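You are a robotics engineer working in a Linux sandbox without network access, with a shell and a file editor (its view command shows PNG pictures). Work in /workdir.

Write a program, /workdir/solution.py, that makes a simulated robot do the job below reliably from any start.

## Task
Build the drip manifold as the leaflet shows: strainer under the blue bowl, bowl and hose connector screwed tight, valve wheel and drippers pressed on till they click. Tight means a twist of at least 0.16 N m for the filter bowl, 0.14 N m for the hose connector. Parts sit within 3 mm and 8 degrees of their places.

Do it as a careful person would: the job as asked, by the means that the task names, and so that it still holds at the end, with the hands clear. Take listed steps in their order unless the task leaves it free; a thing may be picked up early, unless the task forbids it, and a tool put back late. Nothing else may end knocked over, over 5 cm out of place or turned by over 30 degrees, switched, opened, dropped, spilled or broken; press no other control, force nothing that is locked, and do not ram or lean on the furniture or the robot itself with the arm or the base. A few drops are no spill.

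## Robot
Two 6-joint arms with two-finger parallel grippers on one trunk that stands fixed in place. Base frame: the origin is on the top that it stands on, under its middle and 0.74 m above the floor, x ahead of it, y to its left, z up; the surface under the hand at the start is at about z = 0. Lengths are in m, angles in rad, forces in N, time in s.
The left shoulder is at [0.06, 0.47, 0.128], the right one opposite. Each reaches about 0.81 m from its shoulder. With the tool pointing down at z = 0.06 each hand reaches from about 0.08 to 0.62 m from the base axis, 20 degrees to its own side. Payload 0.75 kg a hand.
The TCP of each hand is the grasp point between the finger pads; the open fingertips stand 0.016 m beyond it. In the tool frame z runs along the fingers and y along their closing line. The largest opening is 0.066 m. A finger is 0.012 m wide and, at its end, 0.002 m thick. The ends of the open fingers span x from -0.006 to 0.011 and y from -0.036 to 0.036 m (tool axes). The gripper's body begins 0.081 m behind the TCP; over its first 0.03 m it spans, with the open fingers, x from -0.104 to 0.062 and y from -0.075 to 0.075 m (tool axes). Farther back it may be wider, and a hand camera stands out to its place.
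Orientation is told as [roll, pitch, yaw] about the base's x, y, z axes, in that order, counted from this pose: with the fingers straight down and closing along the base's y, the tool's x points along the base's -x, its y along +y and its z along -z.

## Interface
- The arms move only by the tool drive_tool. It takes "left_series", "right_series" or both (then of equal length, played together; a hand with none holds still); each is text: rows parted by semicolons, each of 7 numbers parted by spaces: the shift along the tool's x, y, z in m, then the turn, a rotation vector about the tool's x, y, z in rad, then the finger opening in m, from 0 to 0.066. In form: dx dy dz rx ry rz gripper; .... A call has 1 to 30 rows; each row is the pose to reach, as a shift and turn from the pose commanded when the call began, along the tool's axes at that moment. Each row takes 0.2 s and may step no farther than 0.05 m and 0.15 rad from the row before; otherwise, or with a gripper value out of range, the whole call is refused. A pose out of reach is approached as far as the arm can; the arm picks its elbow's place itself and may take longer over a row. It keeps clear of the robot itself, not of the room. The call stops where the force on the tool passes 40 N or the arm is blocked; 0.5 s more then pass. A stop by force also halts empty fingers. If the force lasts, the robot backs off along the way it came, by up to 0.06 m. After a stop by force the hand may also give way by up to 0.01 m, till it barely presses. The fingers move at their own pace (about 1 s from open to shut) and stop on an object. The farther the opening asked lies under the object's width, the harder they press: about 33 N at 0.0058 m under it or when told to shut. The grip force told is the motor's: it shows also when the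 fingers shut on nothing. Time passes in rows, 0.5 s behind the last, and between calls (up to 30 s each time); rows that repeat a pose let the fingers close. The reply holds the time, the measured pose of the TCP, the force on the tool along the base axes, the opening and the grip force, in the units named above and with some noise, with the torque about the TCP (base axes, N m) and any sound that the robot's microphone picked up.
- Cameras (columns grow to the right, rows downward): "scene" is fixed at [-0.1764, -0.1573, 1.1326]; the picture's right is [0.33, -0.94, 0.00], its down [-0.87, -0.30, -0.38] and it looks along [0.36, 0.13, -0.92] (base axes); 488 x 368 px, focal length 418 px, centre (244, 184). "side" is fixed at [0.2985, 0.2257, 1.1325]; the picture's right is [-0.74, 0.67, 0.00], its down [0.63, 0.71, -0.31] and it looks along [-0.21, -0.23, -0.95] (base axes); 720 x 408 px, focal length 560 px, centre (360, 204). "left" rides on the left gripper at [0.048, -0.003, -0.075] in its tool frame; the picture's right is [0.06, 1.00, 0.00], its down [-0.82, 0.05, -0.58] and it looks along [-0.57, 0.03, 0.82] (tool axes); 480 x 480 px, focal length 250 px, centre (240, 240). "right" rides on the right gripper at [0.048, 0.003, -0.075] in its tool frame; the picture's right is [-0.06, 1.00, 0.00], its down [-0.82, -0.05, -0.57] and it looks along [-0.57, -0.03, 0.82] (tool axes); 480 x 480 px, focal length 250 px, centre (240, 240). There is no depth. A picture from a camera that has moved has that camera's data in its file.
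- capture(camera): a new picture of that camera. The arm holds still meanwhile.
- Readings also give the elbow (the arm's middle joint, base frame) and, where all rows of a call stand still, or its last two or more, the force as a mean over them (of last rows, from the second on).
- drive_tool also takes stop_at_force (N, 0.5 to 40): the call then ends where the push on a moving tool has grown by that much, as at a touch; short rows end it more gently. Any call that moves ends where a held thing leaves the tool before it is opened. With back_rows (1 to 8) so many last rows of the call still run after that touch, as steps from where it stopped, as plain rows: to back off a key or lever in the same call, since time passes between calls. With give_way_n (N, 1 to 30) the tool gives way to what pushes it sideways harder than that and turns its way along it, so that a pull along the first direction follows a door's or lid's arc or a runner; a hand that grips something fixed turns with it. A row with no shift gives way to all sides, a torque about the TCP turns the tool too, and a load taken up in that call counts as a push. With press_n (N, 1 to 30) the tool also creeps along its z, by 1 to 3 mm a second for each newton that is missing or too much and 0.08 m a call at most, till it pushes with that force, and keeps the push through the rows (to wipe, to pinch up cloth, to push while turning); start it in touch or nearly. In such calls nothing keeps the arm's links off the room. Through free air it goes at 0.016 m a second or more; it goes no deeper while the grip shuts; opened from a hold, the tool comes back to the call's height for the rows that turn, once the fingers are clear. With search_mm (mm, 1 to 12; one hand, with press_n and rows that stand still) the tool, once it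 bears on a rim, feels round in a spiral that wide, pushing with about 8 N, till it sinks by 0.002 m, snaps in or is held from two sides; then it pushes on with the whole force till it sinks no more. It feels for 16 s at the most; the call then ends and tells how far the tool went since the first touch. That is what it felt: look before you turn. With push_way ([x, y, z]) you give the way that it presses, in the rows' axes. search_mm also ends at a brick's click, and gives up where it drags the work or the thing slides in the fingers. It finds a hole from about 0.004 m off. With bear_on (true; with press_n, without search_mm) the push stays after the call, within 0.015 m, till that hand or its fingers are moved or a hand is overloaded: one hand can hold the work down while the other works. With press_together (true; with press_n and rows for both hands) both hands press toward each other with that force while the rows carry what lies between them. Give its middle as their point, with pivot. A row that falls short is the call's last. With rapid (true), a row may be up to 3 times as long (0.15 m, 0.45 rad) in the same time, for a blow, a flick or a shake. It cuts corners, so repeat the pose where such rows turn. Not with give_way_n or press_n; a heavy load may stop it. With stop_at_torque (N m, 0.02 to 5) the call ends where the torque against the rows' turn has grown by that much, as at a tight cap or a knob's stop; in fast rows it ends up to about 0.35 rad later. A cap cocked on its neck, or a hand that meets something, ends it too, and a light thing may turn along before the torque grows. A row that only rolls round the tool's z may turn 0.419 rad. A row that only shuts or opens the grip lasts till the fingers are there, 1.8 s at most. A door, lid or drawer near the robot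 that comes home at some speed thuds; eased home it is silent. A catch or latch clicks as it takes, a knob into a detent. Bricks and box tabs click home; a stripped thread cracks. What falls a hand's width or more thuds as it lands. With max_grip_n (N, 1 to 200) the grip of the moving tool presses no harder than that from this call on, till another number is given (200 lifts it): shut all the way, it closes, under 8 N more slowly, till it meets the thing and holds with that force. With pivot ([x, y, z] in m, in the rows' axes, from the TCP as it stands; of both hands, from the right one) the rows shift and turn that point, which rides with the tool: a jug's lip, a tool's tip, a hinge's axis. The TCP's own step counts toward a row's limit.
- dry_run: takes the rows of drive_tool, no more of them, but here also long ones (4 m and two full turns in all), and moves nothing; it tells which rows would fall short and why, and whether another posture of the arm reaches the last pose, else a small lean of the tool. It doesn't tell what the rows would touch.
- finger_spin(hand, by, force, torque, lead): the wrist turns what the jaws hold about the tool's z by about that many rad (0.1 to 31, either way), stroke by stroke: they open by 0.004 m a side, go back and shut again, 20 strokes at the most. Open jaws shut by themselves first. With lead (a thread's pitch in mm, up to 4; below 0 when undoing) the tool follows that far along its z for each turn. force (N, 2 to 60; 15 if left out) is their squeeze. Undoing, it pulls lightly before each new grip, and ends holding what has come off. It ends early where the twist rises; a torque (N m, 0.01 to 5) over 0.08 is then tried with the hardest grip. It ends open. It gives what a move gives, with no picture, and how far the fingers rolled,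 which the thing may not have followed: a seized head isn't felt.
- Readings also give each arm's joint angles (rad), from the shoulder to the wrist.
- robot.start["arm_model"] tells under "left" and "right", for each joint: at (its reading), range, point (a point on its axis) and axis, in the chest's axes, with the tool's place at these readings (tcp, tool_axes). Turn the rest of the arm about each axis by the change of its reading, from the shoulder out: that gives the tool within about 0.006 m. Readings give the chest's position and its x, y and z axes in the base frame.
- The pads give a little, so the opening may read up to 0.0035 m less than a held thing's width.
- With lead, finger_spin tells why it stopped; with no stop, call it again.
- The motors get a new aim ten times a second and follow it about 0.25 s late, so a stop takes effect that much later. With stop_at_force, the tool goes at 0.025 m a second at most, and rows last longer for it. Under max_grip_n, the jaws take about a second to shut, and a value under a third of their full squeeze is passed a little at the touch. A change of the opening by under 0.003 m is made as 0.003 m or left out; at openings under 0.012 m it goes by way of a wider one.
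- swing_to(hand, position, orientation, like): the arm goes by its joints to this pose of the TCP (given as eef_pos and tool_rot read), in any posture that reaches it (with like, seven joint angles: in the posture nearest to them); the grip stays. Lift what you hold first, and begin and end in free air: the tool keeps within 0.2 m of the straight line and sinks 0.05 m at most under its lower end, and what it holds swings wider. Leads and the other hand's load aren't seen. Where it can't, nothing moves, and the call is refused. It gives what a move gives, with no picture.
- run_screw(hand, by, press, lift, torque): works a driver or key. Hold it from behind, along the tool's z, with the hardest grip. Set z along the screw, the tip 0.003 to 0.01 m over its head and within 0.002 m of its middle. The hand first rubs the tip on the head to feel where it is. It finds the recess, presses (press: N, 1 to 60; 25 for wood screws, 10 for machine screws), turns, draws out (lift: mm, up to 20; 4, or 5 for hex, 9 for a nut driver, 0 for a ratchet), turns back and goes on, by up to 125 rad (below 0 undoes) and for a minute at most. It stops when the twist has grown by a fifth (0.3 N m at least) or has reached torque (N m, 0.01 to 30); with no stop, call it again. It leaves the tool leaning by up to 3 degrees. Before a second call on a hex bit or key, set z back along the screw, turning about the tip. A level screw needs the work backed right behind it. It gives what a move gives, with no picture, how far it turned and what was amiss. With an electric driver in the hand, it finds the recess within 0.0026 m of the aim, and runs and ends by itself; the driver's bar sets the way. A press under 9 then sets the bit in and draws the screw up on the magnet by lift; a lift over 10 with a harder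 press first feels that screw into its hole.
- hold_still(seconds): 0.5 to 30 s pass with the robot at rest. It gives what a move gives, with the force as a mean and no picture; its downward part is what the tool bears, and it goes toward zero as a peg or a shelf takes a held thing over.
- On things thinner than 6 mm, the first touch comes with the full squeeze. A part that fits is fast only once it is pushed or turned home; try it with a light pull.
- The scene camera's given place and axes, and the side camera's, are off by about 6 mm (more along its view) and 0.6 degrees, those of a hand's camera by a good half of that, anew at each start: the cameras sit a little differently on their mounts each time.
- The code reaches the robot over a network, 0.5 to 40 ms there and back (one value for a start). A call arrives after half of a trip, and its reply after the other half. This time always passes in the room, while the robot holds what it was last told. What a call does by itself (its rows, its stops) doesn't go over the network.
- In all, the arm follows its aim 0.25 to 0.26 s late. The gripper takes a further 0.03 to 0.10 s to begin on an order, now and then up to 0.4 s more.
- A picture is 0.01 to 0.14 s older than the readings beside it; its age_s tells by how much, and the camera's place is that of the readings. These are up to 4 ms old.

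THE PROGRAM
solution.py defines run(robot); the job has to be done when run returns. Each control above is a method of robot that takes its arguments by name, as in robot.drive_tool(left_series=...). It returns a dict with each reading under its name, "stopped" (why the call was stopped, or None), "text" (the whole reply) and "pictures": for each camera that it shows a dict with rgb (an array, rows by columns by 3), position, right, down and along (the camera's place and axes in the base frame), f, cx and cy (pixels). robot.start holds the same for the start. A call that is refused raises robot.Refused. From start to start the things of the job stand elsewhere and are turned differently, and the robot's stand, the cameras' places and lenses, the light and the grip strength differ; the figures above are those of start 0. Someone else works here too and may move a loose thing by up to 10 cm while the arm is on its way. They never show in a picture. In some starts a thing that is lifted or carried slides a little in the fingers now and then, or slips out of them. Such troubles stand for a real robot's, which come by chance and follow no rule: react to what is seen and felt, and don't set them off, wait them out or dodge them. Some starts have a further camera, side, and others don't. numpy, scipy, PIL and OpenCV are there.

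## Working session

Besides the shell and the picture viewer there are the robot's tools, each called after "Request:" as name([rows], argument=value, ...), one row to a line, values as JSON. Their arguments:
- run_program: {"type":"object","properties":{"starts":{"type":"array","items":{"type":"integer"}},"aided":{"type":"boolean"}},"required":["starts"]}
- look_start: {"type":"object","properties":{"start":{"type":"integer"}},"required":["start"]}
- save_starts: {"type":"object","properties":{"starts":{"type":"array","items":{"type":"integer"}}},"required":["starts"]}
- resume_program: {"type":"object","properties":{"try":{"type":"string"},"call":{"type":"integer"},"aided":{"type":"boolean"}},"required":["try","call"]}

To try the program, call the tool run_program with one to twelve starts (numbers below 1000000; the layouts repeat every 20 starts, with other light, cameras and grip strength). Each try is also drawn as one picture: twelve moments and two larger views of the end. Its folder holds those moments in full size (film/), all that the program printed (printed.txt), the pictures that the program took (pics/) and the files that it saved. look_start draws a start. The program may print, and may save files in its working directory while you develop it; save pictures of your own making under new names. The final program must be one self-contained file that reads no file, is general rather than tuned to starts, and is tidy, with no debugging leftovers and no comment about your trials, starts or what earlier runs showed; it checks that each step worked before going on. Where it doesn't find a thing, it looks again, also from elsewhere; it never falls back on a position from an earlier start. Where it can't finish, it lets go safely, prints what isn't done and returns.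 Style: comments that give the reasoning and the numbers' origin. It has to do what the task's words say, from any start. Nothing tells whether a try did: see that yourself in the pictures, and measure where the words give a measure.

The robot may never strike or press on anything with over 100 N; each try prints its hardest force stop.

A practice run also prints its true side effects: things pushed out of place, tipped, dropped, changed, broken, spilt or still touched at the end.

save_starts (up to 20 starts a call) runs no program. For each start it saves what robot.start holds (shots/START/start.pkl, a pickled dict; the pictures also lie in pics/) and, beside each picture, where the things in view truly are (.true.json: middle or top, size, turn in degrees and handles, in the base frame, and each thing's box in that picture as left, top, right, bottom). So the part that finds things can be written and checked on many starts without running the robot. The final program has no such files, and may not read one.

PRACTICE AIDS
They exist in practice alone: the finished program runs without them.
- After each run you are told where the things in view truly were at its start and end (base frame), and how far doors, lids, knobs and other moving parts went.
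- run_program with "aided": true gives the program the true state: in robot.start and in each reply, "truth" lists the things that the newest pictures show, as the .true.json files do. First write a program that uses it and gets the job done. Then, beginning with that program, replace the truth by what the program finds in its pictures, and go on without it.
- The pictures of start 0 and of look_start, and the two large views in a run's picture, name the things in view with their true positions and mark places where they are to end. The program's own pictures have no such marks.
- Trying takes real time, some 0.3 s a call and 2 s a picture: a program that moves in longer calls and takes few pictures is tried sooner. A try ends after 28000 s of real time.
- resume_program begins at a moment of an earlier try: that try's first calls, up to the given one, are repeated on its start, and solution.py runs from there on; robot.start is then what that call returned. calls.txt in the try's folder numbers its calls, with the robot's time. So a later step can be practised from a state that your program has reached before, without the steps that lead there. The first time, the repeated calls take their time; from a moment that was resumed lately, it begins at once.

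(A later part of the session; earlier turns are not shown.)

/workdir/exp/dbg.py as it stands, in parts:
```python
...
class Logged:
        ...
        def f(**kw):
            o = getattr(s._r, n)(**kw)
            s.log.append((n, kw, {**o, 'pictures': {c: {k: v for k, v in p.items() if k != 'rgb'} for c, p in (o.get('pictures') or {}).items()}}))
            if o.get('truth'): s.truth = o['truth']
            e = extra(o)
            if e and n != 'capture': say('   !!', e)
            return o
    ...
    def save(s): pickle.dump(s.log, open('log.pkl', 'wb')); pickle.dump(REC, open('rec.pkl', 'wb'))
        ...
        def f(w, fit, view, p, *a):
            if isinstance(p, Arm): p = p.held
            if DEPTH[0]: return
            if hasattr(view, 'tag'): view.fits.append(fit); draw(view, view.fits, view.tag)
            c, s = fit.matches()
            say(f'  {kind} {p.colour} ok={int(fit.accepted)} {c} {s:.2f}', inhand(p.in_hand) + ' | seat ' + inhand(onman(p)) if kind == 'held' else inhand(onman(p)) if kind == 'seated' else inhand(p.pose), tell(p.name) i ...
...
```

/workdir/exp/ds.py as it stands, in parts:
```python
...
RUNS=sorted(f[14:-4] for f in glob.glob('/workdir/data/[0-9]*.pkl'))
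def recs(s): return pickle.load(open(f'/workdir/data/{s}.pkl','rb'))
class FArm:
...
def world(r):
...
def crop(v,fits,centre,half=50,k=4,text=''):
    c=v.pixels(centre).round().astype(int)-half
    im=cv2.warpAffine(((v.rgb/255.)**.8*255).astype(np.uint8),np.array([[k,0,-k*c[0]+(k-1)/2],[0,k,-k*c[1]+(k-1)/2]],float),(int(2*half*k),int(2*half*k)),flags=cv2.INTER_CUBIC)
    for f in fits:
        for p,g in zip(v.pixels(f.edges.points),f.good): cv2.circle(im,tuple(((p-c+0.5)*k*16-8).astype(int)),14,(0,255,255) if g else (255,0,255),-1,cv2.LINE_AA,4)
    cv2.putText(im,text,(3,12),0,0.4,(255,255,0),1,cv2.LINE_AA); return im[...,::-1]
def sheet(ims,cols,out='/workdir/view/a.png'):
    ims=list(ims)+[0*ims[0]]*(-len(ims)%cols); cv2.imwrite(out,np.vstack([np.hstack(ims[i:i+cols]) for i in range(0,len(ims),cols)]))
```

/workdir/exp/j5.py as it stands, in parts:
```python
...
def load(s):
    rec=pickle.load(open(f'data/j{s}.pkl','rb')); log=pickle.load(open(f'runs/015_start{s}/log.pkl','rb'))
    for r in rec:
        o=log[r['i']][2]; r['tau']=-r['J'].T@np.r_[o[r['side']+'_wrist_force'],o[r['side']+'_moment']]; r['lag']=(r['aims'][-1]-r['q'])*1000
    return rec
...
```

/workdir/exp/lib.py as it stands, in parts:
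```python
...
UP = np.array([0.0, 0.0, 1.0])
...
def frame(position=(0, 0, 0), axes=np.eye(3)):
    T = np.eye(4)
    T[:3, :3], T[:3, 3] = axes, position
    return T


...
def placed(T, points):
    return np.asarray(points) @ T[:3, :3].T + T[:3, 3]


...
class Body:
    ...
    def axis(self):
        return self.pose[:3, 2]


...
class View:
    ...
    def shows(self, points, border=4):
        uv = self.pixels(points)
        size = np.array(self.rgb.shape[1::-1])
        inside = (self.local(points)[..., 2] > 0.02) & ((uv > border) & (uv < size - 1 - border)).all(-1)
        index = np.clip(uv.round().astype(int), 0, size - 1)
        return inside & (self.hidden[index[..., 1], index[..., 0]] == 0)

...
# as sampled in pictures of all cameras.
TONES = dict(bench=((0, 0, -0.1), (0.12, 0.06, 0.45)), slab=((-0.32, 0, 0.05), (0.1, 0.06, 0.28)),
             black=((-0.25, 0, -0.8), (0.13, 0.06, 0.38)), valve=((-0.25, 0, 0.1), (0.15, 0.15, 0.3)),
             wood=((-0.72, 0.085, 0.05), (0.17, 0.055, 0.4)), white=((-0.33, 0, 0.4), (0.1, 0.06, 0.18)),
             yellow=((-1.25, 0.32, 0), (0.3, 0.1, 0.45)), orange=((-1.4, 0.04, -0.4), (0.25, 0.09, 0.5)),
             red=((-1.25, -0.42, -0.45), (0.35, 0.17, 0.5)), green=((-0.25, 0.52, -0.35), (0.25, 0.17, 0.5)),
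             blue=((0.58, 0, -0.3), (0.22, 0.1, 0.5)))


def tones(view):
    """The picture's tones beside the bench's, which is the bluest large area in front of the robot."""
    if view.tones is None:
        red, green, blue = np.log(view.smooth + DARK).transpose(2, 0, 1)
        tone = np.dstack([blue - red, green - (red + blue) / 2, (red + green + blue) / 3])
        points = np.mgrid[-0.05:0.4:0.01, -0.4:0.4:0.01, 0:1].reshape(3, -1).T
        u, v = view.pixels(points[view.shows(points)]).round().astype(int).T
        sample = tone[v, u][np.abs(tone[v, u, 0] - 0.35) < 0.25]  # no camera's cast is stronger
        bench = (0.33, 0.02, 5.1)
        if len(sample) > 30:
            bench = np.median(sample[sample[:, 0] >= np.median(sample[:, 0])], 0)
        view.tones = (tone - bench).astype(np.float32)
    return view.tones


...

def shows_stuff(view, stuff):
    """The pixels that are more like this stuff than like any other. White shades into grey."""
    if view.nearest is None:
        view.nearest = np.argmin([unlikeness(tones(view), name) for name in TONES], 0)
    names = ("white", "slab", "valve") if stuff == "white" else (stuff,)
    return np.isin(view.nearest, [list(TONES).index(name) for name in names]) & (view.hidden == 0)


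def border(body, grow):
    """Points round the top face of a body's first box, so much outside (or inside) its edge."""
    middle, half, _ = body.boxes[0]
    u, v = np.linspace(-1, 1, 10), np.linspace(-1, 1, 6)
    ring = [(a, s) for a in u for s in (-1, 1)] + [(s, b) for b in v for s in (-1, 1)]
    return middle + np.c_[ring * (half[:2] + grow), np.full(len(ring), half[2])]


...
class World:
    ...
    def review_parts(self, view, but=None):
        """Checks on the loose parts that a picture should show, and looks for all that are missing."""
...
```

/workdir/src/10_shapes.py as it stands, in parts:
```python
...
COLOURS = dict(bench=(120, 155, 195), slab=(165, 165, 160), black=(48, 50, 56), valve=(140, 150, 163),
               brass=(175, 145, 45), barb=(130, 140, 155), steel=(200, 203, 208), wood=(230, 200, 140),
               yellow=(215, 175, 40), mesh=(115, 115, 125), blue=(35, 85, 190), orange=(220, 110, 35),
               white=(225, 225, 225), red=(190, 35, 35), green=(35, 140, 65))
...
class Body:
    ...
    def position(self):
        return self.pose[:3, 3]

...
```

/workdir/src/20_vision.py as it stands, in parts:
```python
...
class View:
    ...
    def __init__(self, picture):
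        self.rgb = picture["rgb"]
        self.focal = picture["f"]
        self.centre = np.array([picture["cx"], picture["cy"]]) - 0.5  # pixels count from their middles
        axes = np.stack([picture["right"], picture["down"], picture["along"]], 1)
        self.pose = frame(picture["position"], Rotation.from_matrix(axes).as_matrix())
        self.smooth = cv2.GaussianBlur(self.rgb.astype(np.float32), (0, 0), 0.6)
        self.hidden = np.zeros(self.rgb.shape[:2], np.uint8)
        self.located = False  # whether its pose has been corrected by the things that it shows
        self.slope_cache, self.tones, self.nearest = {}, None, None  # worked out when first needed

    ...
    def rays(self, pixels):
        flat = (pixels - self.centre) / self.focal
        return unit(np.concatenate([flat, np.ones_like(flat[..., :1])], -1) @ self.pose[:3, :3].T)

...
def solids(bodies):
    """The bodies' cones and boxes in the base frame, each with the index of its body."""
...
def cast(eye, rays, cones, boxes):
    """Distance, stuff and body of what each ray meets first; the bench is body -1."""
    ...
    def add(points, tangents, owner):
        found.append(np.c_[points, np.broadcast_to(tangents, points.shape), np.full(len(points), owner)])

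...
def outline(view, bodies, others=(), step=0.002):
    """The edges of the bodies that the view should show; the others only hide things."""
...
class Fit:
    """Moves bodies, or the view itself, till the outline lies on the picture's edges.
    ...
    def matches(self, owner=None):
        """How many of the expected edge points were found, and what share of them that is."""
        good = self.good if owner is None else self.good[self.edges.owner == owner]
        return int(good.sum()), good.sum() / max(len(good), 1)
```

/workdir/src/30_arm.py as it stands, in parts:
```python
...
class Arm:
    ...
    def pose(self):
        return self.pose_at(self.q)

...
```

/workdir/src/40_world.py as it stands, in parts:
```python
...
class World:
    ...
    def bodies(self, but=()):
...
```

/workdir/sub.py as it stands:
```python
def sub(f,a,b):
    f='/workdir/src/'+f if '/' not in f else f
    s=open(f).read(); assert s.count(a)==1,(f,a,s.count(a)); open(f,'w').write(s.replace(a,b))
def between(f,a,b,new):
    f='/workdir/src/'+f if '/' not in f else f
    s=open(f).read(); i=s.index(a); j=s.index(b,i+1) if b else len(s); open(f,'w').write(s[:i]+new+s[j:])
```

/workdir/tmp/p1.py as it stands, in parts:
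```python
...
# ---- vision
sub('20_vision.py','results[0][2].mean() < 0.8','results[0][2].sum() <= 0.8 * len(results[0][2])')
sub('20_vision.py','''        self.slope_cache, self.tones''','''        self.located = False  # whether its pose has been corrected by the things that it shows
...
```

Request:
run_program(starts=[210,213,214,215,216,217,218,219,220,221,102,107], aided=true)

```text
start 210: the program ran to its end; ended at 153 s after 82 calls; force stops 0; side effects: none; picture: runs/017_start210/film.png
truly, at the start (base frame, m): drip manifold middle [0.175, 0.139, 0.04], turned 89.0 degrees; strainer middle [0.101, -0.251, 0.037], turned -92.0 degrees; filter bowl middle [0.099, -0.326, 0.041], turned -92.0 degrees; hose connector middle [0.104, -0.176, 0.03], turned -92.0 degrees; valve wheel middle [0.187, -0.139, 0.018], turned -92.0 degrees; red dripper middle [0.18, -0.344, 0.022], turned -92.0 degrees; green dripper middle [0.184, -0.244, 0.022], turned -92.0 degrees; green dripper middle [0.185, -0.194, 0.022], turned -92.0 degrees; red dripper middle [0.182, -0.294, 0.022], turned -92.0 degrees; fittings board middle [0.144, -0.237, 0.005], turned 88.0 degrees
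truly, at the end (base frame, m): drip manifold middle [0.175, 0.139, 0.04], turned 89.0 degrees; strainer middle [0.173, 0.049, 0.096], turned 26.0 degrees; filter bowl middle [0.099, -0.326, 0.041], turned -92.0 degrees; hose connector middle [0.104, -0.176, 0.03], turned -92.0 degrees; valve wheel middle [0.187, -0.139, 0.018], turned -92.0 degrees; red dripper middle [0.18, -0.344, 0.022], turned -92.0 degrees; green dripper middle [0.184, -0.244, 0.022], turned -92.0 degrees; green dripper middle [0.185, -0.194, 0.022], turned -92.0 degrees; red dripper middle [0.182, -0.294, 0.022], turned -92.0 degrees; fittings board middle [0.144, -0.237, 0.005], turned 88.0 degrees
truly, parts that move: slit tray blank front left corner tab turns from 90 (shut) to 0 (open) degrees: 0 at the start, 0 to 0 on the way, 0 at the end; slit tray blank left end wall turns from 90 (shut) to 0 (open) degrees: 0 at the start, 0 to 0 on the way, 0 at the end; slit tray blank front side wall turns from 90 (shut) to 0 (open) degrees: 0 at the start, 0 to 0 on the way, 0 at the end
calls 83 real 213 setbacks 0

start 213: the program ran to its end; ended at 115 s after 71 calls; force stops 0; side effects: none; picture: runs/017_start213/film.png
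truly, at the start (base frame, m): drip manifold middle [0.187, -0.156, 0.04], turned -93.0 degrees; strainer middle [0.187, 0.231, 0.037], turned 84.0 degrees; filter bowl middle [0.196, 0.306, 0.041], turned 84.0 degrees; hose connector middle [0.179, 0.157, 0.03], turned 84.0 degrees; valve wheel middle [0.093, 0.126, 0.018], turned 84.0 degrees; red dripper middle [0.116, 0.33, 0.022], turned 84.0 degrees; green dripper middle [0.105, 0.231, 0.022], turned 84.0 degrees; green dripper middle [0.099, 0.181, 0.022], turned 84.0 degrees; red dripper middle [0.11, 0.28, 0.022], turned 84.0 degrees; fittings board middle [0.144, 0.221, 0.005], turned -96.0 degrees; manifold leaflet middle [0.472, -0.052, 0.133], turned -81.0 degrees
truly, at the end (base frame, m): drip manifold middle [0.187, -0.156, 0.04], turned -93.0 degrees; strainer middle [0.192, -0.066, 0.096], turned 38.0 degrees; filter bowl middle [0.196, 0.306, 0.041], turned 84.0 degrees; hose connector middle [0.179, 0.157, 0.03], turned 84.0 degrees; valve wheel middle [0.093, 0.126, 0.018], turned 84.0 degrees; red dripper middle [0.116, 0.33, 0.022], turned 84.0 degrees; green dripper middle [0.105, 0.231, 0.022], turned 84.0 degrees; green dripper middle [0.099, 0.181, 0.022], turned 84.0 degrees; red dripper middle [0.11, 0.28, 0.022], turned 84.0 degrees; fittings board middle [0.144, 0.221, 0.005], turned -96.0 degrees; manifold leaflet middle [0.472, -0.052, 0.133], turned -81.0 degrees
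calls 72 real 154 setbacks 0

start 214: the program ran to its end; ended at 101 s after 67 calls; force stops 0; side effects: none; picture: runs/017_start214/film.png
truly, at the start (base frame, m): drip manifold middle [0.141, -0.132, 0.04], turned -87.0 degrees; strainer middle [0.221, 0.233, 0.037], turned 82.0 degrees; filter bowl middle [0.231, 0.307, 0.041], turned 82.0 degrees; hose connector middle [0.211, 0.159, 0.03], turned 82.0 degrees; valve wheel middle [0.124, 0.13, 0.018], turned 82.0 degrees; red dripper middle [0.151, 0.333, 0.022], turned 82.0 degrees; green dripper middle [0.138, 0.234, 0.022], turned 82.0 degrees; green dripper middle [0.131, 0.185, 0.022], turned 82.0 degrees; red dripper middle [0.145, 0.284, 0.022], turned 82.0 degrees; scrap tray middle [0.19, -0.698, 0.013], turned -96.0 degrees; fittings board middle [0.177, 0.224, 0.005], turned -98.0 degrees; manifold leaflet middle [0.453, -0.021, 0.133], turned -111.0 degrees
truly, at the end (base frame, m): drip manifold middle [0.141, -0.132, 0.04], turned -87.0 degrees; strainer middle [0.136, -0.042, 0.096], turned 56.0 degrees; filter bowl middle [0.231, 0.307, 0.041], turned 82.0 degrees; hose connector middle [0.211, 0.159, 0.03], turned 82.0 degrees; valve wheel middle [0.124, 0.13, 0.018], turned 82.0 degrees; red dripper middle [0.151, 0.333, 0.022], turned 82.0 degrees; green dripper middle [0.138, 0.234, 0.022], turned 82.0 degrees; green dripper middle [0.131, 0.185, 0.022], turned 82.0 degrees; red dripper middle [0.145, 0.284, 0.022], turned 82.0 degrees; fittings board middle [0.177, 0.224, 0.005], turned -98.0 degrees; manifold leaflet middle [0.453, -0.021, 0.133], turned -111.0 degrees
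truly, parts that move: slit tray blank front left corner tab turns from 90 (shut) to 0 (open) degrees: 0 at the start, 0 to 0 on the way, 0 at the end; slit tray blank front side wall turns from 90 (shut) to 0 (open) degrees: 0 at the start, 0 to 0 on the way, 0 at the end
calls 68 real 142 setbacks 0

start 215: the program ran to its end; ended at 126 s after 83 calls; force stops 0; side effects: none; picture: runs/017_start215/film.png
truly, at the start (base frame, m): drip manifold middle [0.16, -0.146, 0.04], turned -82.0 degrees; strainer middle [0.174, 0.24, 0.037], turned 88.0 degrees; filter bowl middle [0.176, 0.315, 0.041], turned 88.0 degrees; hose connector middle [0.172, 0.165, 0.03], turned 88.0 degrees; valve wheel middle [0.089, 0.128, 0.018], turned 88.0 degrees; red dripper middle [0.094, 0.333, 0.022], turned 88.0 degrees; green dripper middle [0.092, 0.233, 0.022], turned 88.0 degrees; green dripper middle [0.09, 0.183, 0.022], turned 88.0 degrees; red dripper middle [0.093, 0.283, 0.022], turned 88.0 degrees; scrap tray middle [0.246, -0.694, 0.013], turned -92.0 degrees; fittings board middle [0.131, 0.227, 0.005], turned -92.0 degrees; manifold leaflet middle [0.373, 0.027, 0.133], turned -94.0 degrees
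truly, at the end (base frame, m): drip manifold middle [0.16, -0.146, 0.04], turned -82.0 degrees; strainer middle [0.147, -0.058, 0.096], turned 81.0 degrees; filter bowl middle [0.176, 0.315, 0.041], turned 88.0 degrees; hose connector middle [0.172, 0.165, 0.03], turned 88.0 degrees; valve wheel middle [0.089, 0.128, 0.018], turned 88.0 degrees; red dripper middle [0.094, 0.333, 0.022], turned 88.0 degrees; green dripper middle [0.092, 0.233, 0.022], turned 88.0 degrees; green dripper middle [0.09, 0.183, 0.022], turned 88.0 degrees; red dripper middle [0.093, 0.283, 0.022], turned 88.0 degrees; fittings board middle [0.131, 0.227, 0.005], turned -92.0 degrees; manifold leaflet middle [0.373, 0.027, 0.133], turned -94.0 degrees; scrap tray middle [0.246, -0.694, 0.013], turned -92.0 degrees
truly, parts that move: slit tray blank front left corner tab turns from 90 (shut) to 0 (open) degrees: 0 at the start, 0 to 0 on the way, 0 at the end; slit tray blank front side wall turns from 90 (shut) to 0 (open) degrees: 0 at the start, 0 to 0 on the way, 0 at the end
calls 84 real 176 setbacks 0

start 216: the program ran to its end; ended at 132 s after 77 calls; force stops 0; side effects: none; picture: runs/017_start216/film.png
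truly, at the start (base frame, m): drip manifold middle [0.145, 0.169, 0.04], turned 86.0 degrees; strainer middle [0.062, -0.209, 0.037], turned -96.0 degrees; filter bowl middle [0.054, -0.283, 0.041], turned -96.0 degrees; hose connector middle [0.069, -0.134, 0.03], turned -96.0 degrees; valve wheel middle [0.155, -0.102, 0.018], turned -96.0 degrees; red dripper middle [0.135, -0.306, 0.022], turned -96.0 degrees; green dripper middle [0.145, -0.207, 0.022], turned -96.0 degrees; green dripper middle [0.15, -0.157, 0.022], turned -96.0 degrees; red dripper middle [0.14, -0.257, 0.022], turned -96.0 degrees; fittings board middle [0.105, -0.198, 0.005], turned 84.0 degrees
truly, at the end (base frame, m): drip manifold middle [0.145, 0.169, 0.04], turned 86.0 degrees; strainer middle [0.139, 0.08, 0.096], turned -118.0 degrees; filter bowl middle [0.054, -0.283, 0.041], turned -96.0 degrees; hose connector middle [0.069, -0.134, 0.03], turned -96.0 degrees; valve wheel middle [0.155, -0.102, 0.018], turned -96.0 degrees; red dripper middle [0.135, -0.306, 0.022], turned -96.0 degrees; green dripper middle [0.145, -0.207, 0.022], turned -96.0 degrees; green dripper middle [0.15, -0.157, 0.022], turned -96.0 degrees; red dripper middle [0.14, -0.257, 0.022], turned -96.0 degrees; fittings board middle [0.105, -0.198, 0.005], turned 84.0 degrees
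calls 78 real 183 setbacks 0

start 217: the program ran to its end; ended at 125 s after 79 calls; force stops 0; side effects: none; picture: runs/017_start217/film.png
truly, at the start (base frame, m): drip manifold middle [0.152, -0.148, 0.04], turned -93.0 degrees; strainer middle [0.175, 0.248, 0.037], turned 90.0 degrees; filter bowl middle [0.175, 0.323, 0.041], turned 90.0 degrees; hose connector middle [0.174, 0.173, 0.03], turned 90.0 degrees; valve wheel middle [0.092, 0.133, 0.018], turned 90.0 degrees; red dripper middle [0.094, 0.338, 0.022], turned 90.0 degrees; green dripper middle [0.093, 0.238, 0.022], turned 90.0 degrees; green dripper middle [0.092, 0.188, 0.022], turned 90.0 degrees; red dripper middle [0.093, 0.288, 0.022], turned 90.0 degrees; scrap tray middle [0.266, -0.685, 0.013], turned -90.0 degrees; fittings board middle [0.133, 0.233, 0.005], turned -90.0 degrees; manifold leaflet middle [0.382, -0.088, 0.133], turned -87.0 degrees
truly, at the end (base frame, m): drip manifold middle [0.152, -0.148, 0.04], turned -93.0 degrees; strainer middle [0.157, -0.058, 0.096], turned 40.0 degrees; filter bowl middle [0.175, 0.323, 0.041], turned 90.0 degrees; hose connector middle [0.174, 0.173, 0.03], turned 90.0 degrees; valve wheel middle [0.092, 0.133, 0.018], turned 90.0 degrees; red dripper middle [0.094, 0.338, 0.022], turned 90.0 degrees; green dripper middle [0.093, 0.238, 0.022], turned 90.0 degrees; green dripper middle [0.092, 0.188, 0.022], turned 90.0 degrees; red dripper middle [0.093, 0.288, 0.022], turned 90.0 degrees; fittings board middle [0.133, 0.233, 0.005], turned -90.0 degrees; manifold leaflet middle [0.382, -0.088, 0.133], turned -87.0 degrees; scrap tray middle [0.266, -0.685, 0.013], turned -90.0 degrees
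calls 80 real 174 setbacks 0

start 218: the program ran to its end; ended at 113 s after 85 calls; force stops 0; side effects: none; picture: runs/017_start218/film.png
truly, at the start (base frame, m): drip manifold middle [0.135, -0.166, 0.04], turned -98.0 degrees; strainer middle [0.132, 0.221, 0.037], turned 86.0 degrees; filter bowl middle [0.137, 0.296, 0.041], turned 86.0 degrees; hose connector middle [0.126, 0.146, 0.03], turned 86.0 degrees; valve wheel middle [0.042, 0.112, 0.018], turned 86.0 degrees; red dripper middle [0.056, 0.316, 0.022], turned 86.0 degrees; green dripper middle [0.049, 0.217, 0.022], turned 86.0 degrees; green dripper middle [0.046, 0.167, 0.022], turned 86.0 degrees; red dripper middle [0.052, 0.267, 0.022], turned 86.0 degrees; manifold leaflet middle [0.413, 0.073, 0.133], turned -101.0 degrees; fittings board middle [0.089, 0.209, 0.005], turned -94.0 degrees; scrap tray middle [0.166, -0.715, 0.013], turned -94.0 degrees
truly, at the end (base frame, m): drip manifold middle [0.135, -0.166, 0.04], turned -98.0 degrees; strainer middle [0.148, -0.077, 0.096], turned 110.0 degrees; filter bowl middle [0.137, 0.296, 0.041], turned 86.0 degrees; hose connector middle [0.126, 0.146, 0.03], turned 86.0 degrees; valve wheel middle [0.042, 0.112, 0.018], turned 86.0 degrees; red dripper middle [0.056, 0.316, 0.022], turned 86.0 degrees; green dripper middle [0.049, 0.217, 0.022], turned 86.0 degrees; green dripper middle [0.046, 0.167, 0.022], turned 86.0 degrees; red dripper middle [0.052, 0.267, 0.022], turned 86.0 degrees; manifold leaflet middle [0.413, 0.073, 0.133], turned -101.0 degrees; fittings board middle [0.089, 0.209, 0.005], turned -94.0 degrees
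calls 86 real 171 setbacks 0

start 219: the program ran to its end; ended at 101 s after 71 calls; force stops 0; side effects: none; picture: runs/017_start219/film.png
truly, at the start (base frame, m): drip manifold middle [0.175, -0.15, 0.04], turned -92.0 degrees; strainer middle [0.116, 0.241, 0.037], turned 93.0 degrees; filter bowl middle [0.113, 0.316, 0.041], turned 93.0 degrees; hose connector middle [0.12, 0.166, 0.03], turned 93.0 degrees; valve wheel middle [0.041, 0.122, 0.018], turned 93.0 degrees; red dripper middle [0.03, 0.327, 0.022], turned 93.0 degrees; green dripper middle [0.035, 0.227, 0.022], turned 93.0 degrees; green dripper middle [0.038, 0.177, 0.022], turned 93.0 degrees; red dripper middle [0.033, 0.277, 0.022], turned 93.0 degrees; scrap tray middle [0.263, -0.685, 0.013], turned -87.0 degrees; fittings board middle [0.075, 0.224, 0.005], turned -87.0 degrees; manifold leaflet middle [0.454, -0.071, 0.133], turned -77.0 degrees
truly, at the end (base frame, m): drip manifold middle [0.175, -0.15, 0.04], turned -92.0 degrees; strainer middle [0.179, -0.06, 0.096], turned 60.0 degrees; filter bowl middle [0.113, 0.316, 0.041], turned 93.0 degrees; hose connector middle [0.12, 0.166, 0.03], turned 93.0 degrees; valve wheel middle [0.041, 0.122, 0.018], turned 93.0 degrees; red dripper middle [0.03, 0.327, 0.022], turned 93.0 degrees; green dripper middle [0.035, 0.227, 0.022], turned 93.0 degrees; green dripper middle [0.038, 0.177, 0.022], turned 93.0 degrees; red dripper middle [0.033, 0.277, 0.022], turned 93.0 degrees; fittings board middle [0.075, 0.224, 0.005], turned -87.0 degrees; manifold leaflet middle [0.454, -0.071, 0.133], turned -77.0 degrees; scrap tray middle [0.263, -0.685, 0.013], turned -87.0 degrees
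calls 72 real 151 setbacks 0

start 220: the program ran to its end; ended at 117 s after 72 calls; force stops 0; side effects: none; picture: runs/017_start220/film.png
truly, at the start (base frame, m): drip manifold middle [0.16, -0.173, 0.04], turned -98.0 degrees; strainer middle [0.146, 0.213, 0.037], turned 86.0 degrees; filter bowl middle [0.151, 0.287, 0.041], turned 86.0 degrees; hose connector middle [0.14, 0.138, 0.03], turned 86.0 degrees; valve wheel middle [0.056, 0.104, 0.018], turned 86.0 degrees; red dripper middle [0.071, 0.308, 0.022], turned 86.0 degrees; green dripper middle [0.063, 0.209, 0.022], turned 86.0 degrees; green dripper middle [0.06, 0.159, 0.022], turned 86.0 degrees; red dripper middle [0.067, 0.259, 0.022], turned 86.0 degrees; manifold leaflet middle [0.469, -0.148, 0.133], turned -95.0 degrees; scrap tray middle [0.23, -0.717, 0.013], turned -89.0 degrees; fittings board middle [0.103, 0.201, 0.005], turned -94.0 degrees
truly, at the end (base frame, m): drip manifold middle [0.16, -0.173, 0.04], turned -98.0 degrees; strainer middle [0.173, -0.084, 0.096], turned 108.0 degrees; filter bowl middle [0.151, 0.287, 0.041], turned 86.0 degrees; hose connector middle [0.14, 0.138, 0.03], turned 86.0 degrees; valve wheel middle [0.056, 0.104, 0.018], turned 86.0 degrees; red dripper middle [0.071, 0.308, 0.022], turned 86.0 degrees; green dripper middle [0.063, 0.209, 0.022], turned 86.0 degrees; green dripper middle [0.06, 0.159, 0.022], turned 86.0 degrees; red dripper middle [0.067, 0.259, 0.022], turned 86.0 degrees; manifold leaflet middle [0.469, -0.148, 0.133], turned -95.0 degrees; fittings board middle [0.103, 0.201, 0.005], turned -94.0 degrees
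calls 73 real 160 setbacks 0

start 221: the program ran to its end; ended at 100 s after 69 calls; force stops 0; side effects: none; picture: runs/017_start221/film.png
truly, at the start (base frame, m): drip manifold middle [0.146, -0.149, 0.04], turned -89.0 degrees; strainer middle [0.095, 0.235, 0.037], turned 89.0 degrees; filter bowl middle [0.097, 0.31, 0.041], turned 89.0 degrees; hose connector middle [0.094, 0.16, 0.03], turned 89.0 degrees; valve wheel middle [0.011, 0.121, 0.018], turned 89.0 degrees; red dripper middle [0.015, 0.326, 0.022], turned 89.0 degrees; green dripper middle [0.013, 0.226, 0.022], turned 89.0 degrees; green dripper middle [0.012, 0.176, 0.022], turned 89.0 degrees; red dripper middle [0.014, 0.276, 0.022], turned 89.0 degrees; scrap tray middle [0.296, -0.68, 0.013], turned -85.0 degrees; manifold leaflet middle [0.342, 0.018, 0.133], turned -88.0 degrees; fittings board middle [0.053, 0.221, 0.005], turned -91.0 degrees
truly, at the end (base frame, m): drip manifold middle [0.146, -0.149, 0.04], turned -89.0 degrees; strainer middle [0.144, -0.059, 0.096], turned 60.0 degrees; filter bowl middle [0.097, 0.31, 0.041], turned 89.0 degrees; hose connector middle [0.094, 0.16, 0.03], turned 89.0 degrees; valve wheel middle [0.011, 0.121, 0.018], turned 89.0 degrees; red dripper middle [0.015, 0.326, 0.022], turned 89.0 degrees; green dripper middle [0.013, 0.226, 0.022], turned 89.0 degrees; green dripper middle [0.012, 0.176, 0.022], turned 89.0 degrees; red dripper middle [0.014, 0.276, 0.022], turned 89.0 degrees; fittings board middle [0.053, 0.221, 0.005], turned -91.0 degrees; manifold leaflet middle [0.342, 0.018, 0.133], turned -88.0 degrees; scrap tray middle [0.296, -0.68, 0.013], turned -85.0 degrees
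truly, parts that move: slit tray blank front left corner tab turns from 90 (shut) to 0 (open) degrees: 0 at the start, 0 to 0 on the way, 0 at the end; slit tray blank front side wall turns from 90 (shut) to 0 (open) degrees: 0 at the start, 0 to 0 on the way, 0 at the end
calls 70 real 154 setbacks 0

start 102: the program ran to its end; ended at 90 s after 56 calls; force stops 0; side effects: none; picture: runs/017_start102/film.png
truly, at the start (base frame, m): drip manifold middle [0.149, -0.141, 0.04], turned -94.0 degrees; strainer middle [0.1, 0.241, 0.037], turned 91.0 degrees; filter bowl middle [0.099, 0.316, 0.041], turned 91.0 degrees; hose connector middle [0.101, 0.166, 0.03], turned 91.0 degrees; valve wheel middle [0.019, 0.125, 0.018], turned 91.0 degrees; red dripper middle [0.017, 0.33, 0.022], turned 91.0 degrees; green dripper middle [0.018, 0.23, 0.022], turned 91.0 degrees; green dripper middle [0.019, 0.18, 0.022], turned 91.0 degrees; red dripper middle [0.018, 0.28, 0.022], turned 91.0 degrees; scrap tray middle [0.241, -0.685, 0.013], turned -87.0 degrees; manifold leaflet middle [0.406, -0.08, 0.133], turned -105.0 degrees; fittings board middle [0.058, 0.225, 0.005], turned -89.0 degrees
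truly, at the end (base frame, m): drip manifold middle [0.149, -0.141, 0.04], turned -94.0 degrees; strainer middle [0.156, -0.051, 0.096], turned -152.0 degrees; filter bowl middle [0.099, 0.316, 0.041], turned 91.0 degrees; hose connector middle [0.101, 0.166, 0.03], turned 91.0 degrees; valve wheel middle [0.019, 0.125, 0.018], turned 91.0 degrees; red dripper middle [0.017, 0.33, 0.022], turned 91.0 degrees; green dripper middle [0.018, 0.23, 0.022], turned 91.0 degrees; green dripper middle [0.019, 0.18, 0.022], turned 91.0 degrees; red dripper middle [0.018, 0.28, 0.022], turned 91.0 degrees; manifold leaflet middle [0.406, -0.08, 0.133], turned -105.0 degrees; fittings board middle [0.058, 0.225, 0.005], turned -89.0 degrees; scrap tray middle [0.241, -0.685, 0.013], turned -87.0 degrees
truly, parts that move: slit tray blank front left corner tab turns from 90 (shut) to 0 (open) degrees: 0 at the start, 0 to 0 on the way, 0 at the end; slit tray blank front side wall turns from 90 (shut) to 0 (open) degrees: 0 at the start, 0 to 0 on the way, 0 at the end
calls 57 real 132 setbacks 0

start 107: the program ran to its end; ended at 114 s after 74 calls; force stops 0; side effects: none; picture: runs/017_start107/film.png
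truly, at the start (base frame, m): drip manifold middle [0.139, -0.142, 0.04], turned -88.0 degrees; strainer middle [0.148, 0.25, 0.037], turned 89.0 degrees; filter bowl middle [0.149, 0.325, 0.041], turned 89.0 degrees; hose connector middle [0.147, 0.175, 0.03], turned 89.0 degrees; valve wheel middle [0.064, 0.137, 0.018], turned 89.0 degrees; red dripper middle [0.068, 0.342, 0.022], turned 89.0 degrees; green dripper middle [0.066, 0.242, 0.022], turned 89.0 degrees; green dripper middle [0.065, 0.192, 0.022], turned 89.0 degrees; red dripper middle [0.067, 0.292, 0.022], turned 89.0 degrees; scrap tray middle [0.272, -0.677, 0.013], turned -88.0 degrees; fittings board middle [0.106, 0.236, 0.005], turned -91.0 degrees
truly, at the end (base frame, m): drip manifold middle [0.139, -0.142, 0.04], turned -88.0 degrees; strainer middle [0.135, -0.052, 0.096], turned -180.0 degrees; filter bowl middle [0.149, 0.325, 0.041], turned 89.0 degrees; hose connector middle [0.147, 0.175, 0.03], turned 89.0 degrees; valve wheel middle [0.064, 0.137, 0.018], turned 89.0 degrees; red dripper middle [0.068, 0.342, 0.022], turned 89.0 degrees; green dripper middle [0.066, 0.242, 0.022], turned 89.0 degrees; green dripper middle [0.065, 0.192, 0.022], turned 89.0 degrees; red dripper middle [0.067, 0.292, 0.022], turned 89.0 degrees; fittings board middle [0.106, 0.236, 0.005], turned -91.0 degrees; manifold leaflet middle [0.366, -0.032, 0.133], turned -87.0 degrees; scrap tray middle [0.272, -0.677, 0.013], turned -88.0 degrees
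calls 75 real 164 setbacks 0
```

```bash
cd /workdir && export OMP_NUM_THREADS=1 OPENBLAS_NUM_THREADS=1 && cat src/[0-9]*.py exp/dbg.py > exp/lib.py && python3 - <<'E'
from sub import *
sub('exp/ds.py',"def recs(s): return pickle.load(open(f'/workdir/data/{s}.pkl','rb'))","""def runs(n): return sorted(f.split('/')[-2] for f in glob.glob(f'/workdir/runs/{n}*/rec.pkl'))
def recs(s):
    if '_' not in s: return pickle.load(open(f'/workdir/data/{s}.pkl','rb'))
    files=[f for f in sorted(glob.glob(f'/workdir/runs/{s}/pics/*.png')) if '/000_' not in f]
    return [dict(r,file=files[r['n']],run=s) for r in pickle.load(open(f'/workdir/runs/{s}/rec.pkl','rb'))]""")
E
cat > exp/f1.py <<'E'
# finding from scratch in all high views
from ds import *
from multiprocessing import Pool
def one(s):
    out=[]; n=0
    for r in recs(s):
        if r['tool'][2,3]<0.22 or any(p[4] for p in r['parts']) or not r['truth']: continue
        n+=1
        if n>8: break
        w,a,v=world(r)
        for p in w.parts:
            if p.state=='loose': p.pose=None
        loose=[p for p in w.parts if p.state=='loose']; t0=time.time(); w.review_parts(v); line=''
        for p in loose:
            T=[t for t in r['truth'] if t['name']==p.name]
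            if p.pose is None:
                taken=[placed(q.pose,q.height/2*UP) for q in w.parts if q.name==p.name and q.pose is not None]
                vis=[t for t in T if v.shows(np.array(t['centre'])+0.012*np.array([[1,0,0],[-1,0,0],[0,1,0],[0,-1,0]])).all() and all(np.linalg.norm(c-t['centre'])>0.02 for c in taken)]
                line+=p.colour[0] if vis else ' '
            else:
                c=placed(p.pose,p.height/2*UP); d,t=min([(np.linalg.norm(c-t['centre']),t) for t in T],key=lambda e:e[0],default=(9,0))
                line+='X' if d>0.02 else 'L' if (t['tilt']>45)!=(p.axis[2]<0.7) else '.'
        out.append(f"{r['i']}{'' if r['located'] else '?'}[{line}]")
    return s[-3:]+' '+' '.join(out)
if __name__=='__main__':
    L=Pool(2).map(one,RUNS+runs('017')); print('\n'.join(L)); A=''.join(L); print({k:A.count(k) for k in '.XLybowrg'})
E
cd exp && time timeout 560 python3 f1.py
```

```text
102 8[  ..... ] 11[...w.gg.] 51[X ..... ] 66[X       ]
103 7[  ..L.. ] 11[...w.gg.] 346[X..g.] 352[     ] 356[X.gg.] 366[.....] 680[]
104 8[  .. .L ] 11[...X..g.]
105 8[  o. .. ] 11[...w.gg.] 644[]
106 7[  .. .. ] 10[...X.gg.] 313[L.gg.] 326[.....] 676[]
107 8[  ..... ] 11[...X..g.] 44[y L. .. ] 47[y  X    ] 50[y..X.gg.] 53[ .......] 57[  X     ] 60[y  X    ]
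108 8[L ..L.. ] 11[.....gg.] 621[]
109 8[  ...LL ] 11[...X.gg.] 336[w.gg.] 338[L....] 650[]
111 8[y ..... ] 11[...w..g.] 361[.....] 663[]
112 22[  .. .. ] 25[........] 103[...... ] 618[]
102 8[  ..L.. ] 11[...w.gg.] 13[...w.gg.] 15[y..w....]
107 8[  L.L.. ] 11[...w..g.] 13[...w..g.] 16[........] 20[y..w....]
210 22[y.oXr..r] 25[...w..g.] 27[...w..g.] 30[........] 34[y...L..X]
213 8[X ..L.. ] 11[...XX.g.] 14[........] 18[...w....]
214 8[  .. .. ] 11[......g.] 13[......g.] 16[y.......] 20[...L... ]
215 8[  ..... ] 11[......g.] 13[......g.] 16[........] 20[........]
216 21[. ..... ] 24[...L.gg.] 26[...L.gg.] 28[........]
217 8[  ..... ] 11[......g.] 13[......g.] 16[........] 20[y .w...L]
218 7[. ..... ] 10[...X.gg.] 12[...w.gg.] 14[y..L....]
219 8[y ..... ] 11[...X.gg.] 13[...X.gg.] 15[y.......]
220 8[. ...L. ] 12[.....gg.] 14[...X.gg.] 17[...X....] 21[y.......]
221 8[  ...LL ] 11[........] 13[......g.] 15[y..w....]
{'.': 470, 'X': 22, 'L': 22, 'y': 16, 'b': 0, 'o': 2, 'w': 17, 'r': 2, 'g': 56}
real	0m56.483s
user	1m42.387s
sys	0m0.782s
```

```bash
cd /workdir/exp && export OMP_NUM_THREADS=1 OPENBLAS_NUM_THREADS=1 && cat > f2.py <<'E'
from ds import *
ims=[]
for a in sys.argv[1:]:
    s,i=a.split(':'); s=s if s in RUNS else [x for x in runs('0') if x.endswith(s)][-1]
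    r=[r for r in recs(s) if r['i']==int(i)][0]; w,a,v=world(r); ims.append(crop(v,[],w.board.position,110,1.5,f'{s} {i}'))
sheet(ims,4)
E
python3 f2.py 102:11 107:11 213:11 218:10 109:8 210:22 210:34 214:20 107:8 217:20 220:17 216:24
```

```text
(no output)
```

View /workdir/view/a.png

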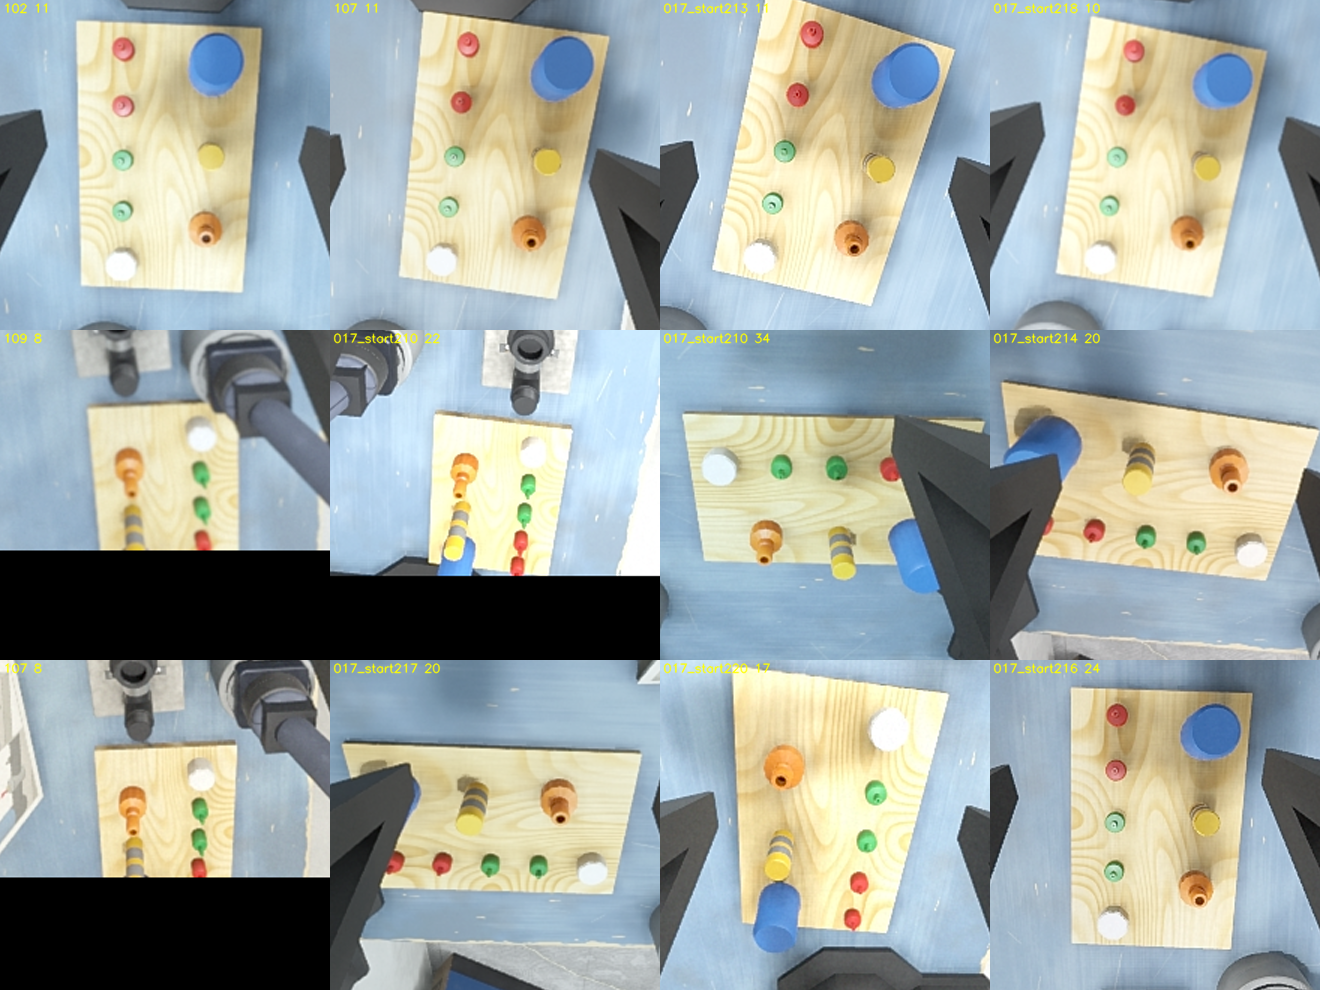

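```bash
cd /workdir/exp && export OMP_NUM_THREADS=1 OPENBLAS_NUM_THREADS=1 && cat > f3.py <<'E'
from ds import *
from multiprocessing import Pool
def one(s):
    out=[]; rng=np.random.default_rng(1)
    for r in recs(s):
        high=r['tool'][2,3]>0.22
        if not r['located'] or not r['truth'] or (not high and rng.random()>0.15): continue
        w,a,v=world(r); used=[]; bad=set()
        for p in w.parts:
            if p.state=='loose': p.pose=None
        for t in r['truth']:
            ps=[p for p in w.parts if p.name==t['name'] and p.pose is None]
            if ps and t['tilt']<3 and t['centre'][2]<ps[0].height/2+0.011 and not any(q.pose is not None and np.linalg.norm(q.position[:2]-t['centre'][:2])<0.015 for q in w.parts): ps[0].pose=frame(np.array(t['centre'])-ps[0].height/2*UP); used.append(ps[0])
        for p in used:
            o=w.bodies(but=[p]); f=Fit(v,[p],np.eye(6)[:,:3]*(.005,.005,.0004),lambda:outline(v,[p],o,0.0012))
            if f.matches()[1]<0.6: bad.add(p)
        B=w.bodies(); px=np.mgrid[0:480:3,0:480:3].transpose(2,1,0).reshape(-1,2); rays=v.rays(px.astype(float))
        d,st,ow=(np.concatenate(c) for c in zip(*(cast(v.pose[:3,3],rays[i:i+3000],*solids(B)) for i in range(0,len(rays),3000))))
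        P=v.pose[:3,3]+d[:,None]*rays; ok=(v.hidden[px[:,1],px[:,0]]==0)&(np.abs(P[:,0]-0.14)<0.13)&(np.abs(P[:,1])<0.35)&~np.isin(ow,[i for i,b in enumerate(B) if b in bad or b.name in('leaflet','stand')])
        S=st.reshape(160,160).astype(np.uint8); ok&=(cv2.erode(S,np.ones((3,3)))==cv2.dilate(S,np.ones((3,3)))).ravel(); T=tones(v)[px[:,1],px[:,0]]
        for k in np.unique(st[ok]):
            i=rng.permutation(np.nonzero(ok&(st==k))[0])[:25]; out.append(np.c_[T[i],st[i],0*i+high,v.rgb[px[i,1],px[i,0]]])
    return np.vstack(out)
if __name__=='__main__':
    np.save('/workdir/data/tones.npy',np.vstack(Pool(2).map(one,RUNS+runs('017'))))
E
time timeout 560 python3 f3.py; cat > f4.py <<'E'
from ds import *
D=np.load('/workdir/data/tones.npy'); D=D[np.random.permutation(len(D))]; im=np.full((1000,1200,3),255,np.uint8); names=list(COLOURS)
C=dict(bench=(230,200,130),slab=(120,120,120),wood=(60,110,160),white=(255,0,255),yellow=(0,220,230),orange=(0,140,255),red=(0,0,220),green=(0,170,0),blue=(220,30,0),black=(0,0,0))
for t in np.arange(-2,1.1,0.25): cv2.line(im,(int(800+t*400),0),(int(800+t*400),1000),(225,225,225)); cv2.putText(im,f'{t}',(int(800+t*400),12),0,0.4,(0,0,0))
for t in np.arange(-.5,.8,0.25): cv2.line(im,(0,int(330-t*400)),(1200,int(330-t*400)),(225,225,225)); cv2.putText(im,f'{t}',(0,int(330-t*400)),0,0.4,(0,0,0))
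for t in np.arange(-1,.6,0.5): cv2.line(im,(0,int(750-t*200)),(1200,int(750-t*200)),(225,225,225)); cv2.putText(im,f'{t}',(0,int(750-t*200)),0,0.4,(0,0,0))
for b,g,l,k,*_ in D:
    if names[int(k)] in C:
        cv2.circle(im,(int(800+b*400),int(330-g*400)),1,C[names[int(k)]],-1)
        if names[int(k)] in('bench','slab','wood','white','yellow','blue','black'): cv2.circle(im,(int(800+b*400),int(750-l*200)),1,C[names[int(k)]],-1)
cv2.imwrite('/workdir/view/a.png',im)
E
python3 f4.py
```

```text
real	0m22.363s
user	0m40.672s
sys	0m0.877s
```

View /workdir/view/a.png

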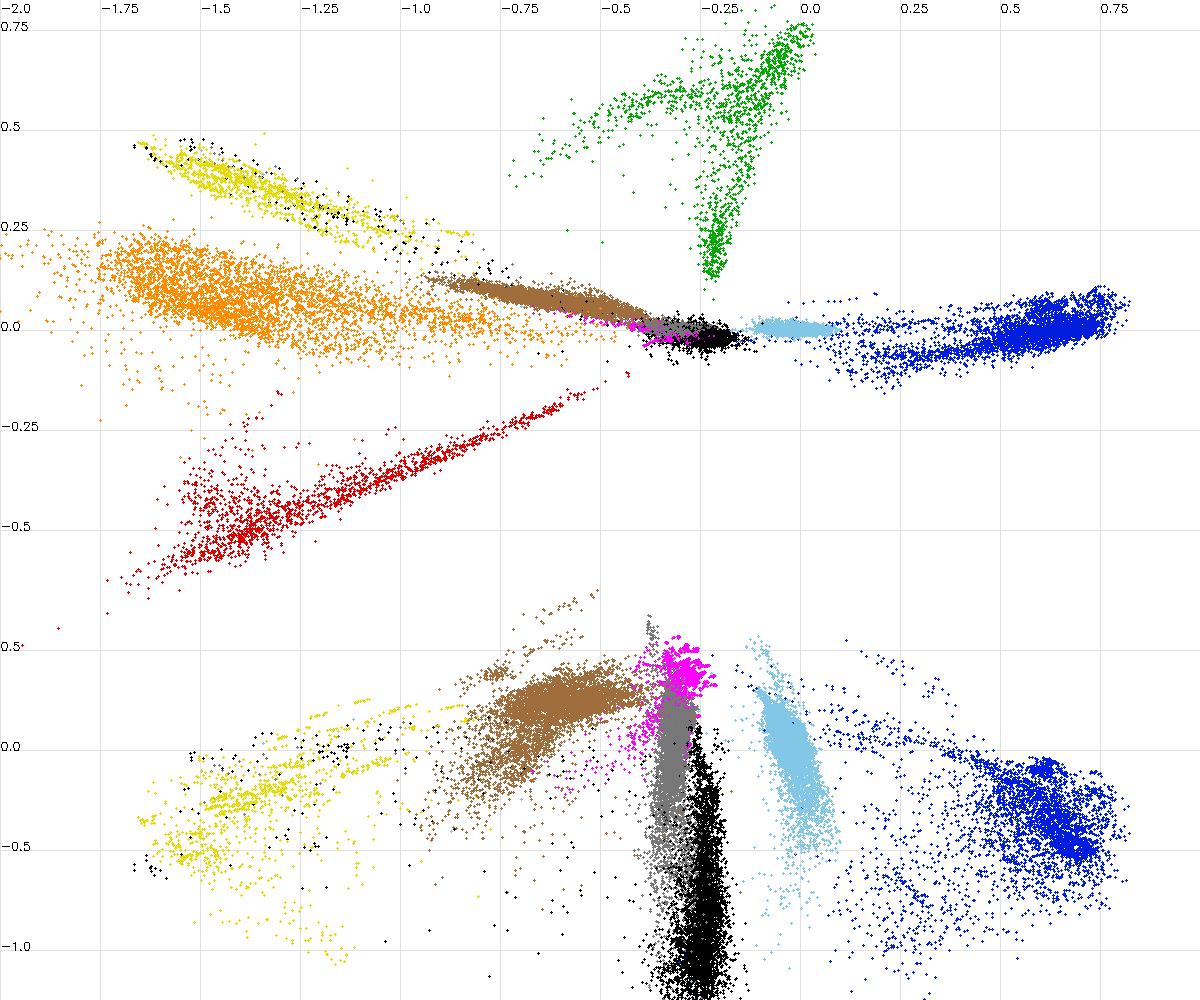

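```bash
cd /workdir && export OMP_NUM_THREADS=1 OPENBLAS_NUM_THREADS=1 && python3 - <<'E'
from sub import *
between('25_finding.py',"TONES = dict(","\n\ndef tones(",'''TONES = dict(bench=((0, 0, -0.1), (0.12, 0.06, 0.45)), slab=((-0.32, 0, 0.05), (0.1, 0.06, 0.28)),
             black=((-0.25, 0, -0.8), (0.13, 0.06, 0.38)), valve=((-0.25, 0, 0.1), (0.15, 0.15, 0.3)),
             wood=((-0.68, 0.08, 0.1), (0.17, 0.055, 0.4)), white=((-0.33, 0, 0.4), (0.1, 0.06, 0.18)))
# Outlines round the sampled blueness and greenness of each colour, in hundredths. Glare washes a
# colour out toward grey at (-31, 0), so they are wedges that point there.
HUES = dict(green=[(-38, 11), (-10, 11), (30, 100), (-100, 100), (-85, 42)],
            yellow=[(-78, 18), (-78, 27), (-200, 75), (-200, 41), (-118, 18)],
            orange=[(-62, 0), (-200, 39), (-200, -22), (-62, -6)],
            red=[(-48, -8), (-200, -35), (-200, -100), (-100, -70), (-38, -14)],
            blue=[(11, -18), (11, 14), (100, 25), (100, -18)],
            white=[(-19, -7), (-19, 4), (-38, 4), (-42, 1), (-52, 1), (-52, -4)],
            bench=[(-17, -6), (-17, 6), (13, 6), (13, -6)])
''')
between('25_finding.py',"def shows_stuff","def border",'''def shows_stuff(view, stuff):
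    """The pixels that have this stuff's colour. White differs from black only by its lightness."""
    if stuff not in view.masks:
        table, corner = np.zeros((201, 301), np.uint8), np.array([-200, -100])
        cv2.fillPoly(table, [np.int32(HUES[stuff] - corner)], 1)
        index = np.clip((100 * tones(view)[..., :2]).round().astype(int) - corner, 0, (300, 200))
        light = tones(view)[..., 2] > (-0.2 if stuff == "white" else -np.inf)
        view.masks[stuff] = (table[index[..., 1], index[..., 0]] > 0) & light & (view.hidden == 0)
    return view.masks[stuff]


''')
sub('20_vision.py',"self.slope_cache, self.tones, self.nearest = {}, None, None","self.slope_cache, self.tones, self.masks = {}, None, {}")
E
cat src/[0-9]*.py exp/dbg.py > exp/lib.py; cd exp; timeout 560 python3 f1.py
```

```text
102 8[  ..L.. ] 11[........] 51[X ..... ] 66[X       ]
103 7[  ..L.L ] 11[...L....] 346[.....] 352[     ] 356[.....] 366[.....] 680[]
104 8[  .. .L ] 11[........]
105 8[  .. L. ] 11[...X....] 644[]
106 7[X .. .. ] 10[........] 313[.....] 326[.....] 676[]
107 8[  ..L.. ] 11[........] 44[y .. .. ] 47[y       ] 50[y..L....] 53[ .......] 57[        ] 60[y    XX ]
108 8[X ...LL ] 11[........] 621[]
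109 8[  ..L.. ] 11[........] 336[L....] 338[.....] 650[]
111 8[y ..... ] 11[........] 361[L....] 663[]
112 22[  .. .. ] 25[........] 103[...L.. ] 618[]
102 8[  ..L.. ] 11[........] 13[........] 15[y.......]
107 8[  ..L.. ] 11[...L....] 13[........] 16[........] 20[y.......]
210 22[y.o.....] 25[........] 27[...L....] 30[y.......] 34[y...L..X]
213 8[X ..L.. ] 11[.......X] 14[........] 18[........]
214 8[L .. .. ] 11[........] 13[........] 16[y.......] 20[....... ]
215 8[  ..... ] 11[........] 13[...L....] 16[y.......] 20[y.......]
216 21[. ..... ] 24[........] 26[........] 28[........]
217 8[  ..L.. ] 11[........] 13[........] 16[........] 20[y .....L]
218 7[X ...L. ] 10[...L....] 12[...L....] 14[y.......]
219 8[. ..... ] 11[........] 13[........] 15[y.......]
220 8[X ...L. ] 12[........] 14[........] 17[........] 21[y.......]
221 8[  ...LL ] 11[........] 13[........] 15[y......r]
{'.': 546, 'X': 12, 'L': 30, 'y': 18, 'b': 0, 'o': 1, 'w': 0, 'r': 1, 'g': 0}
```

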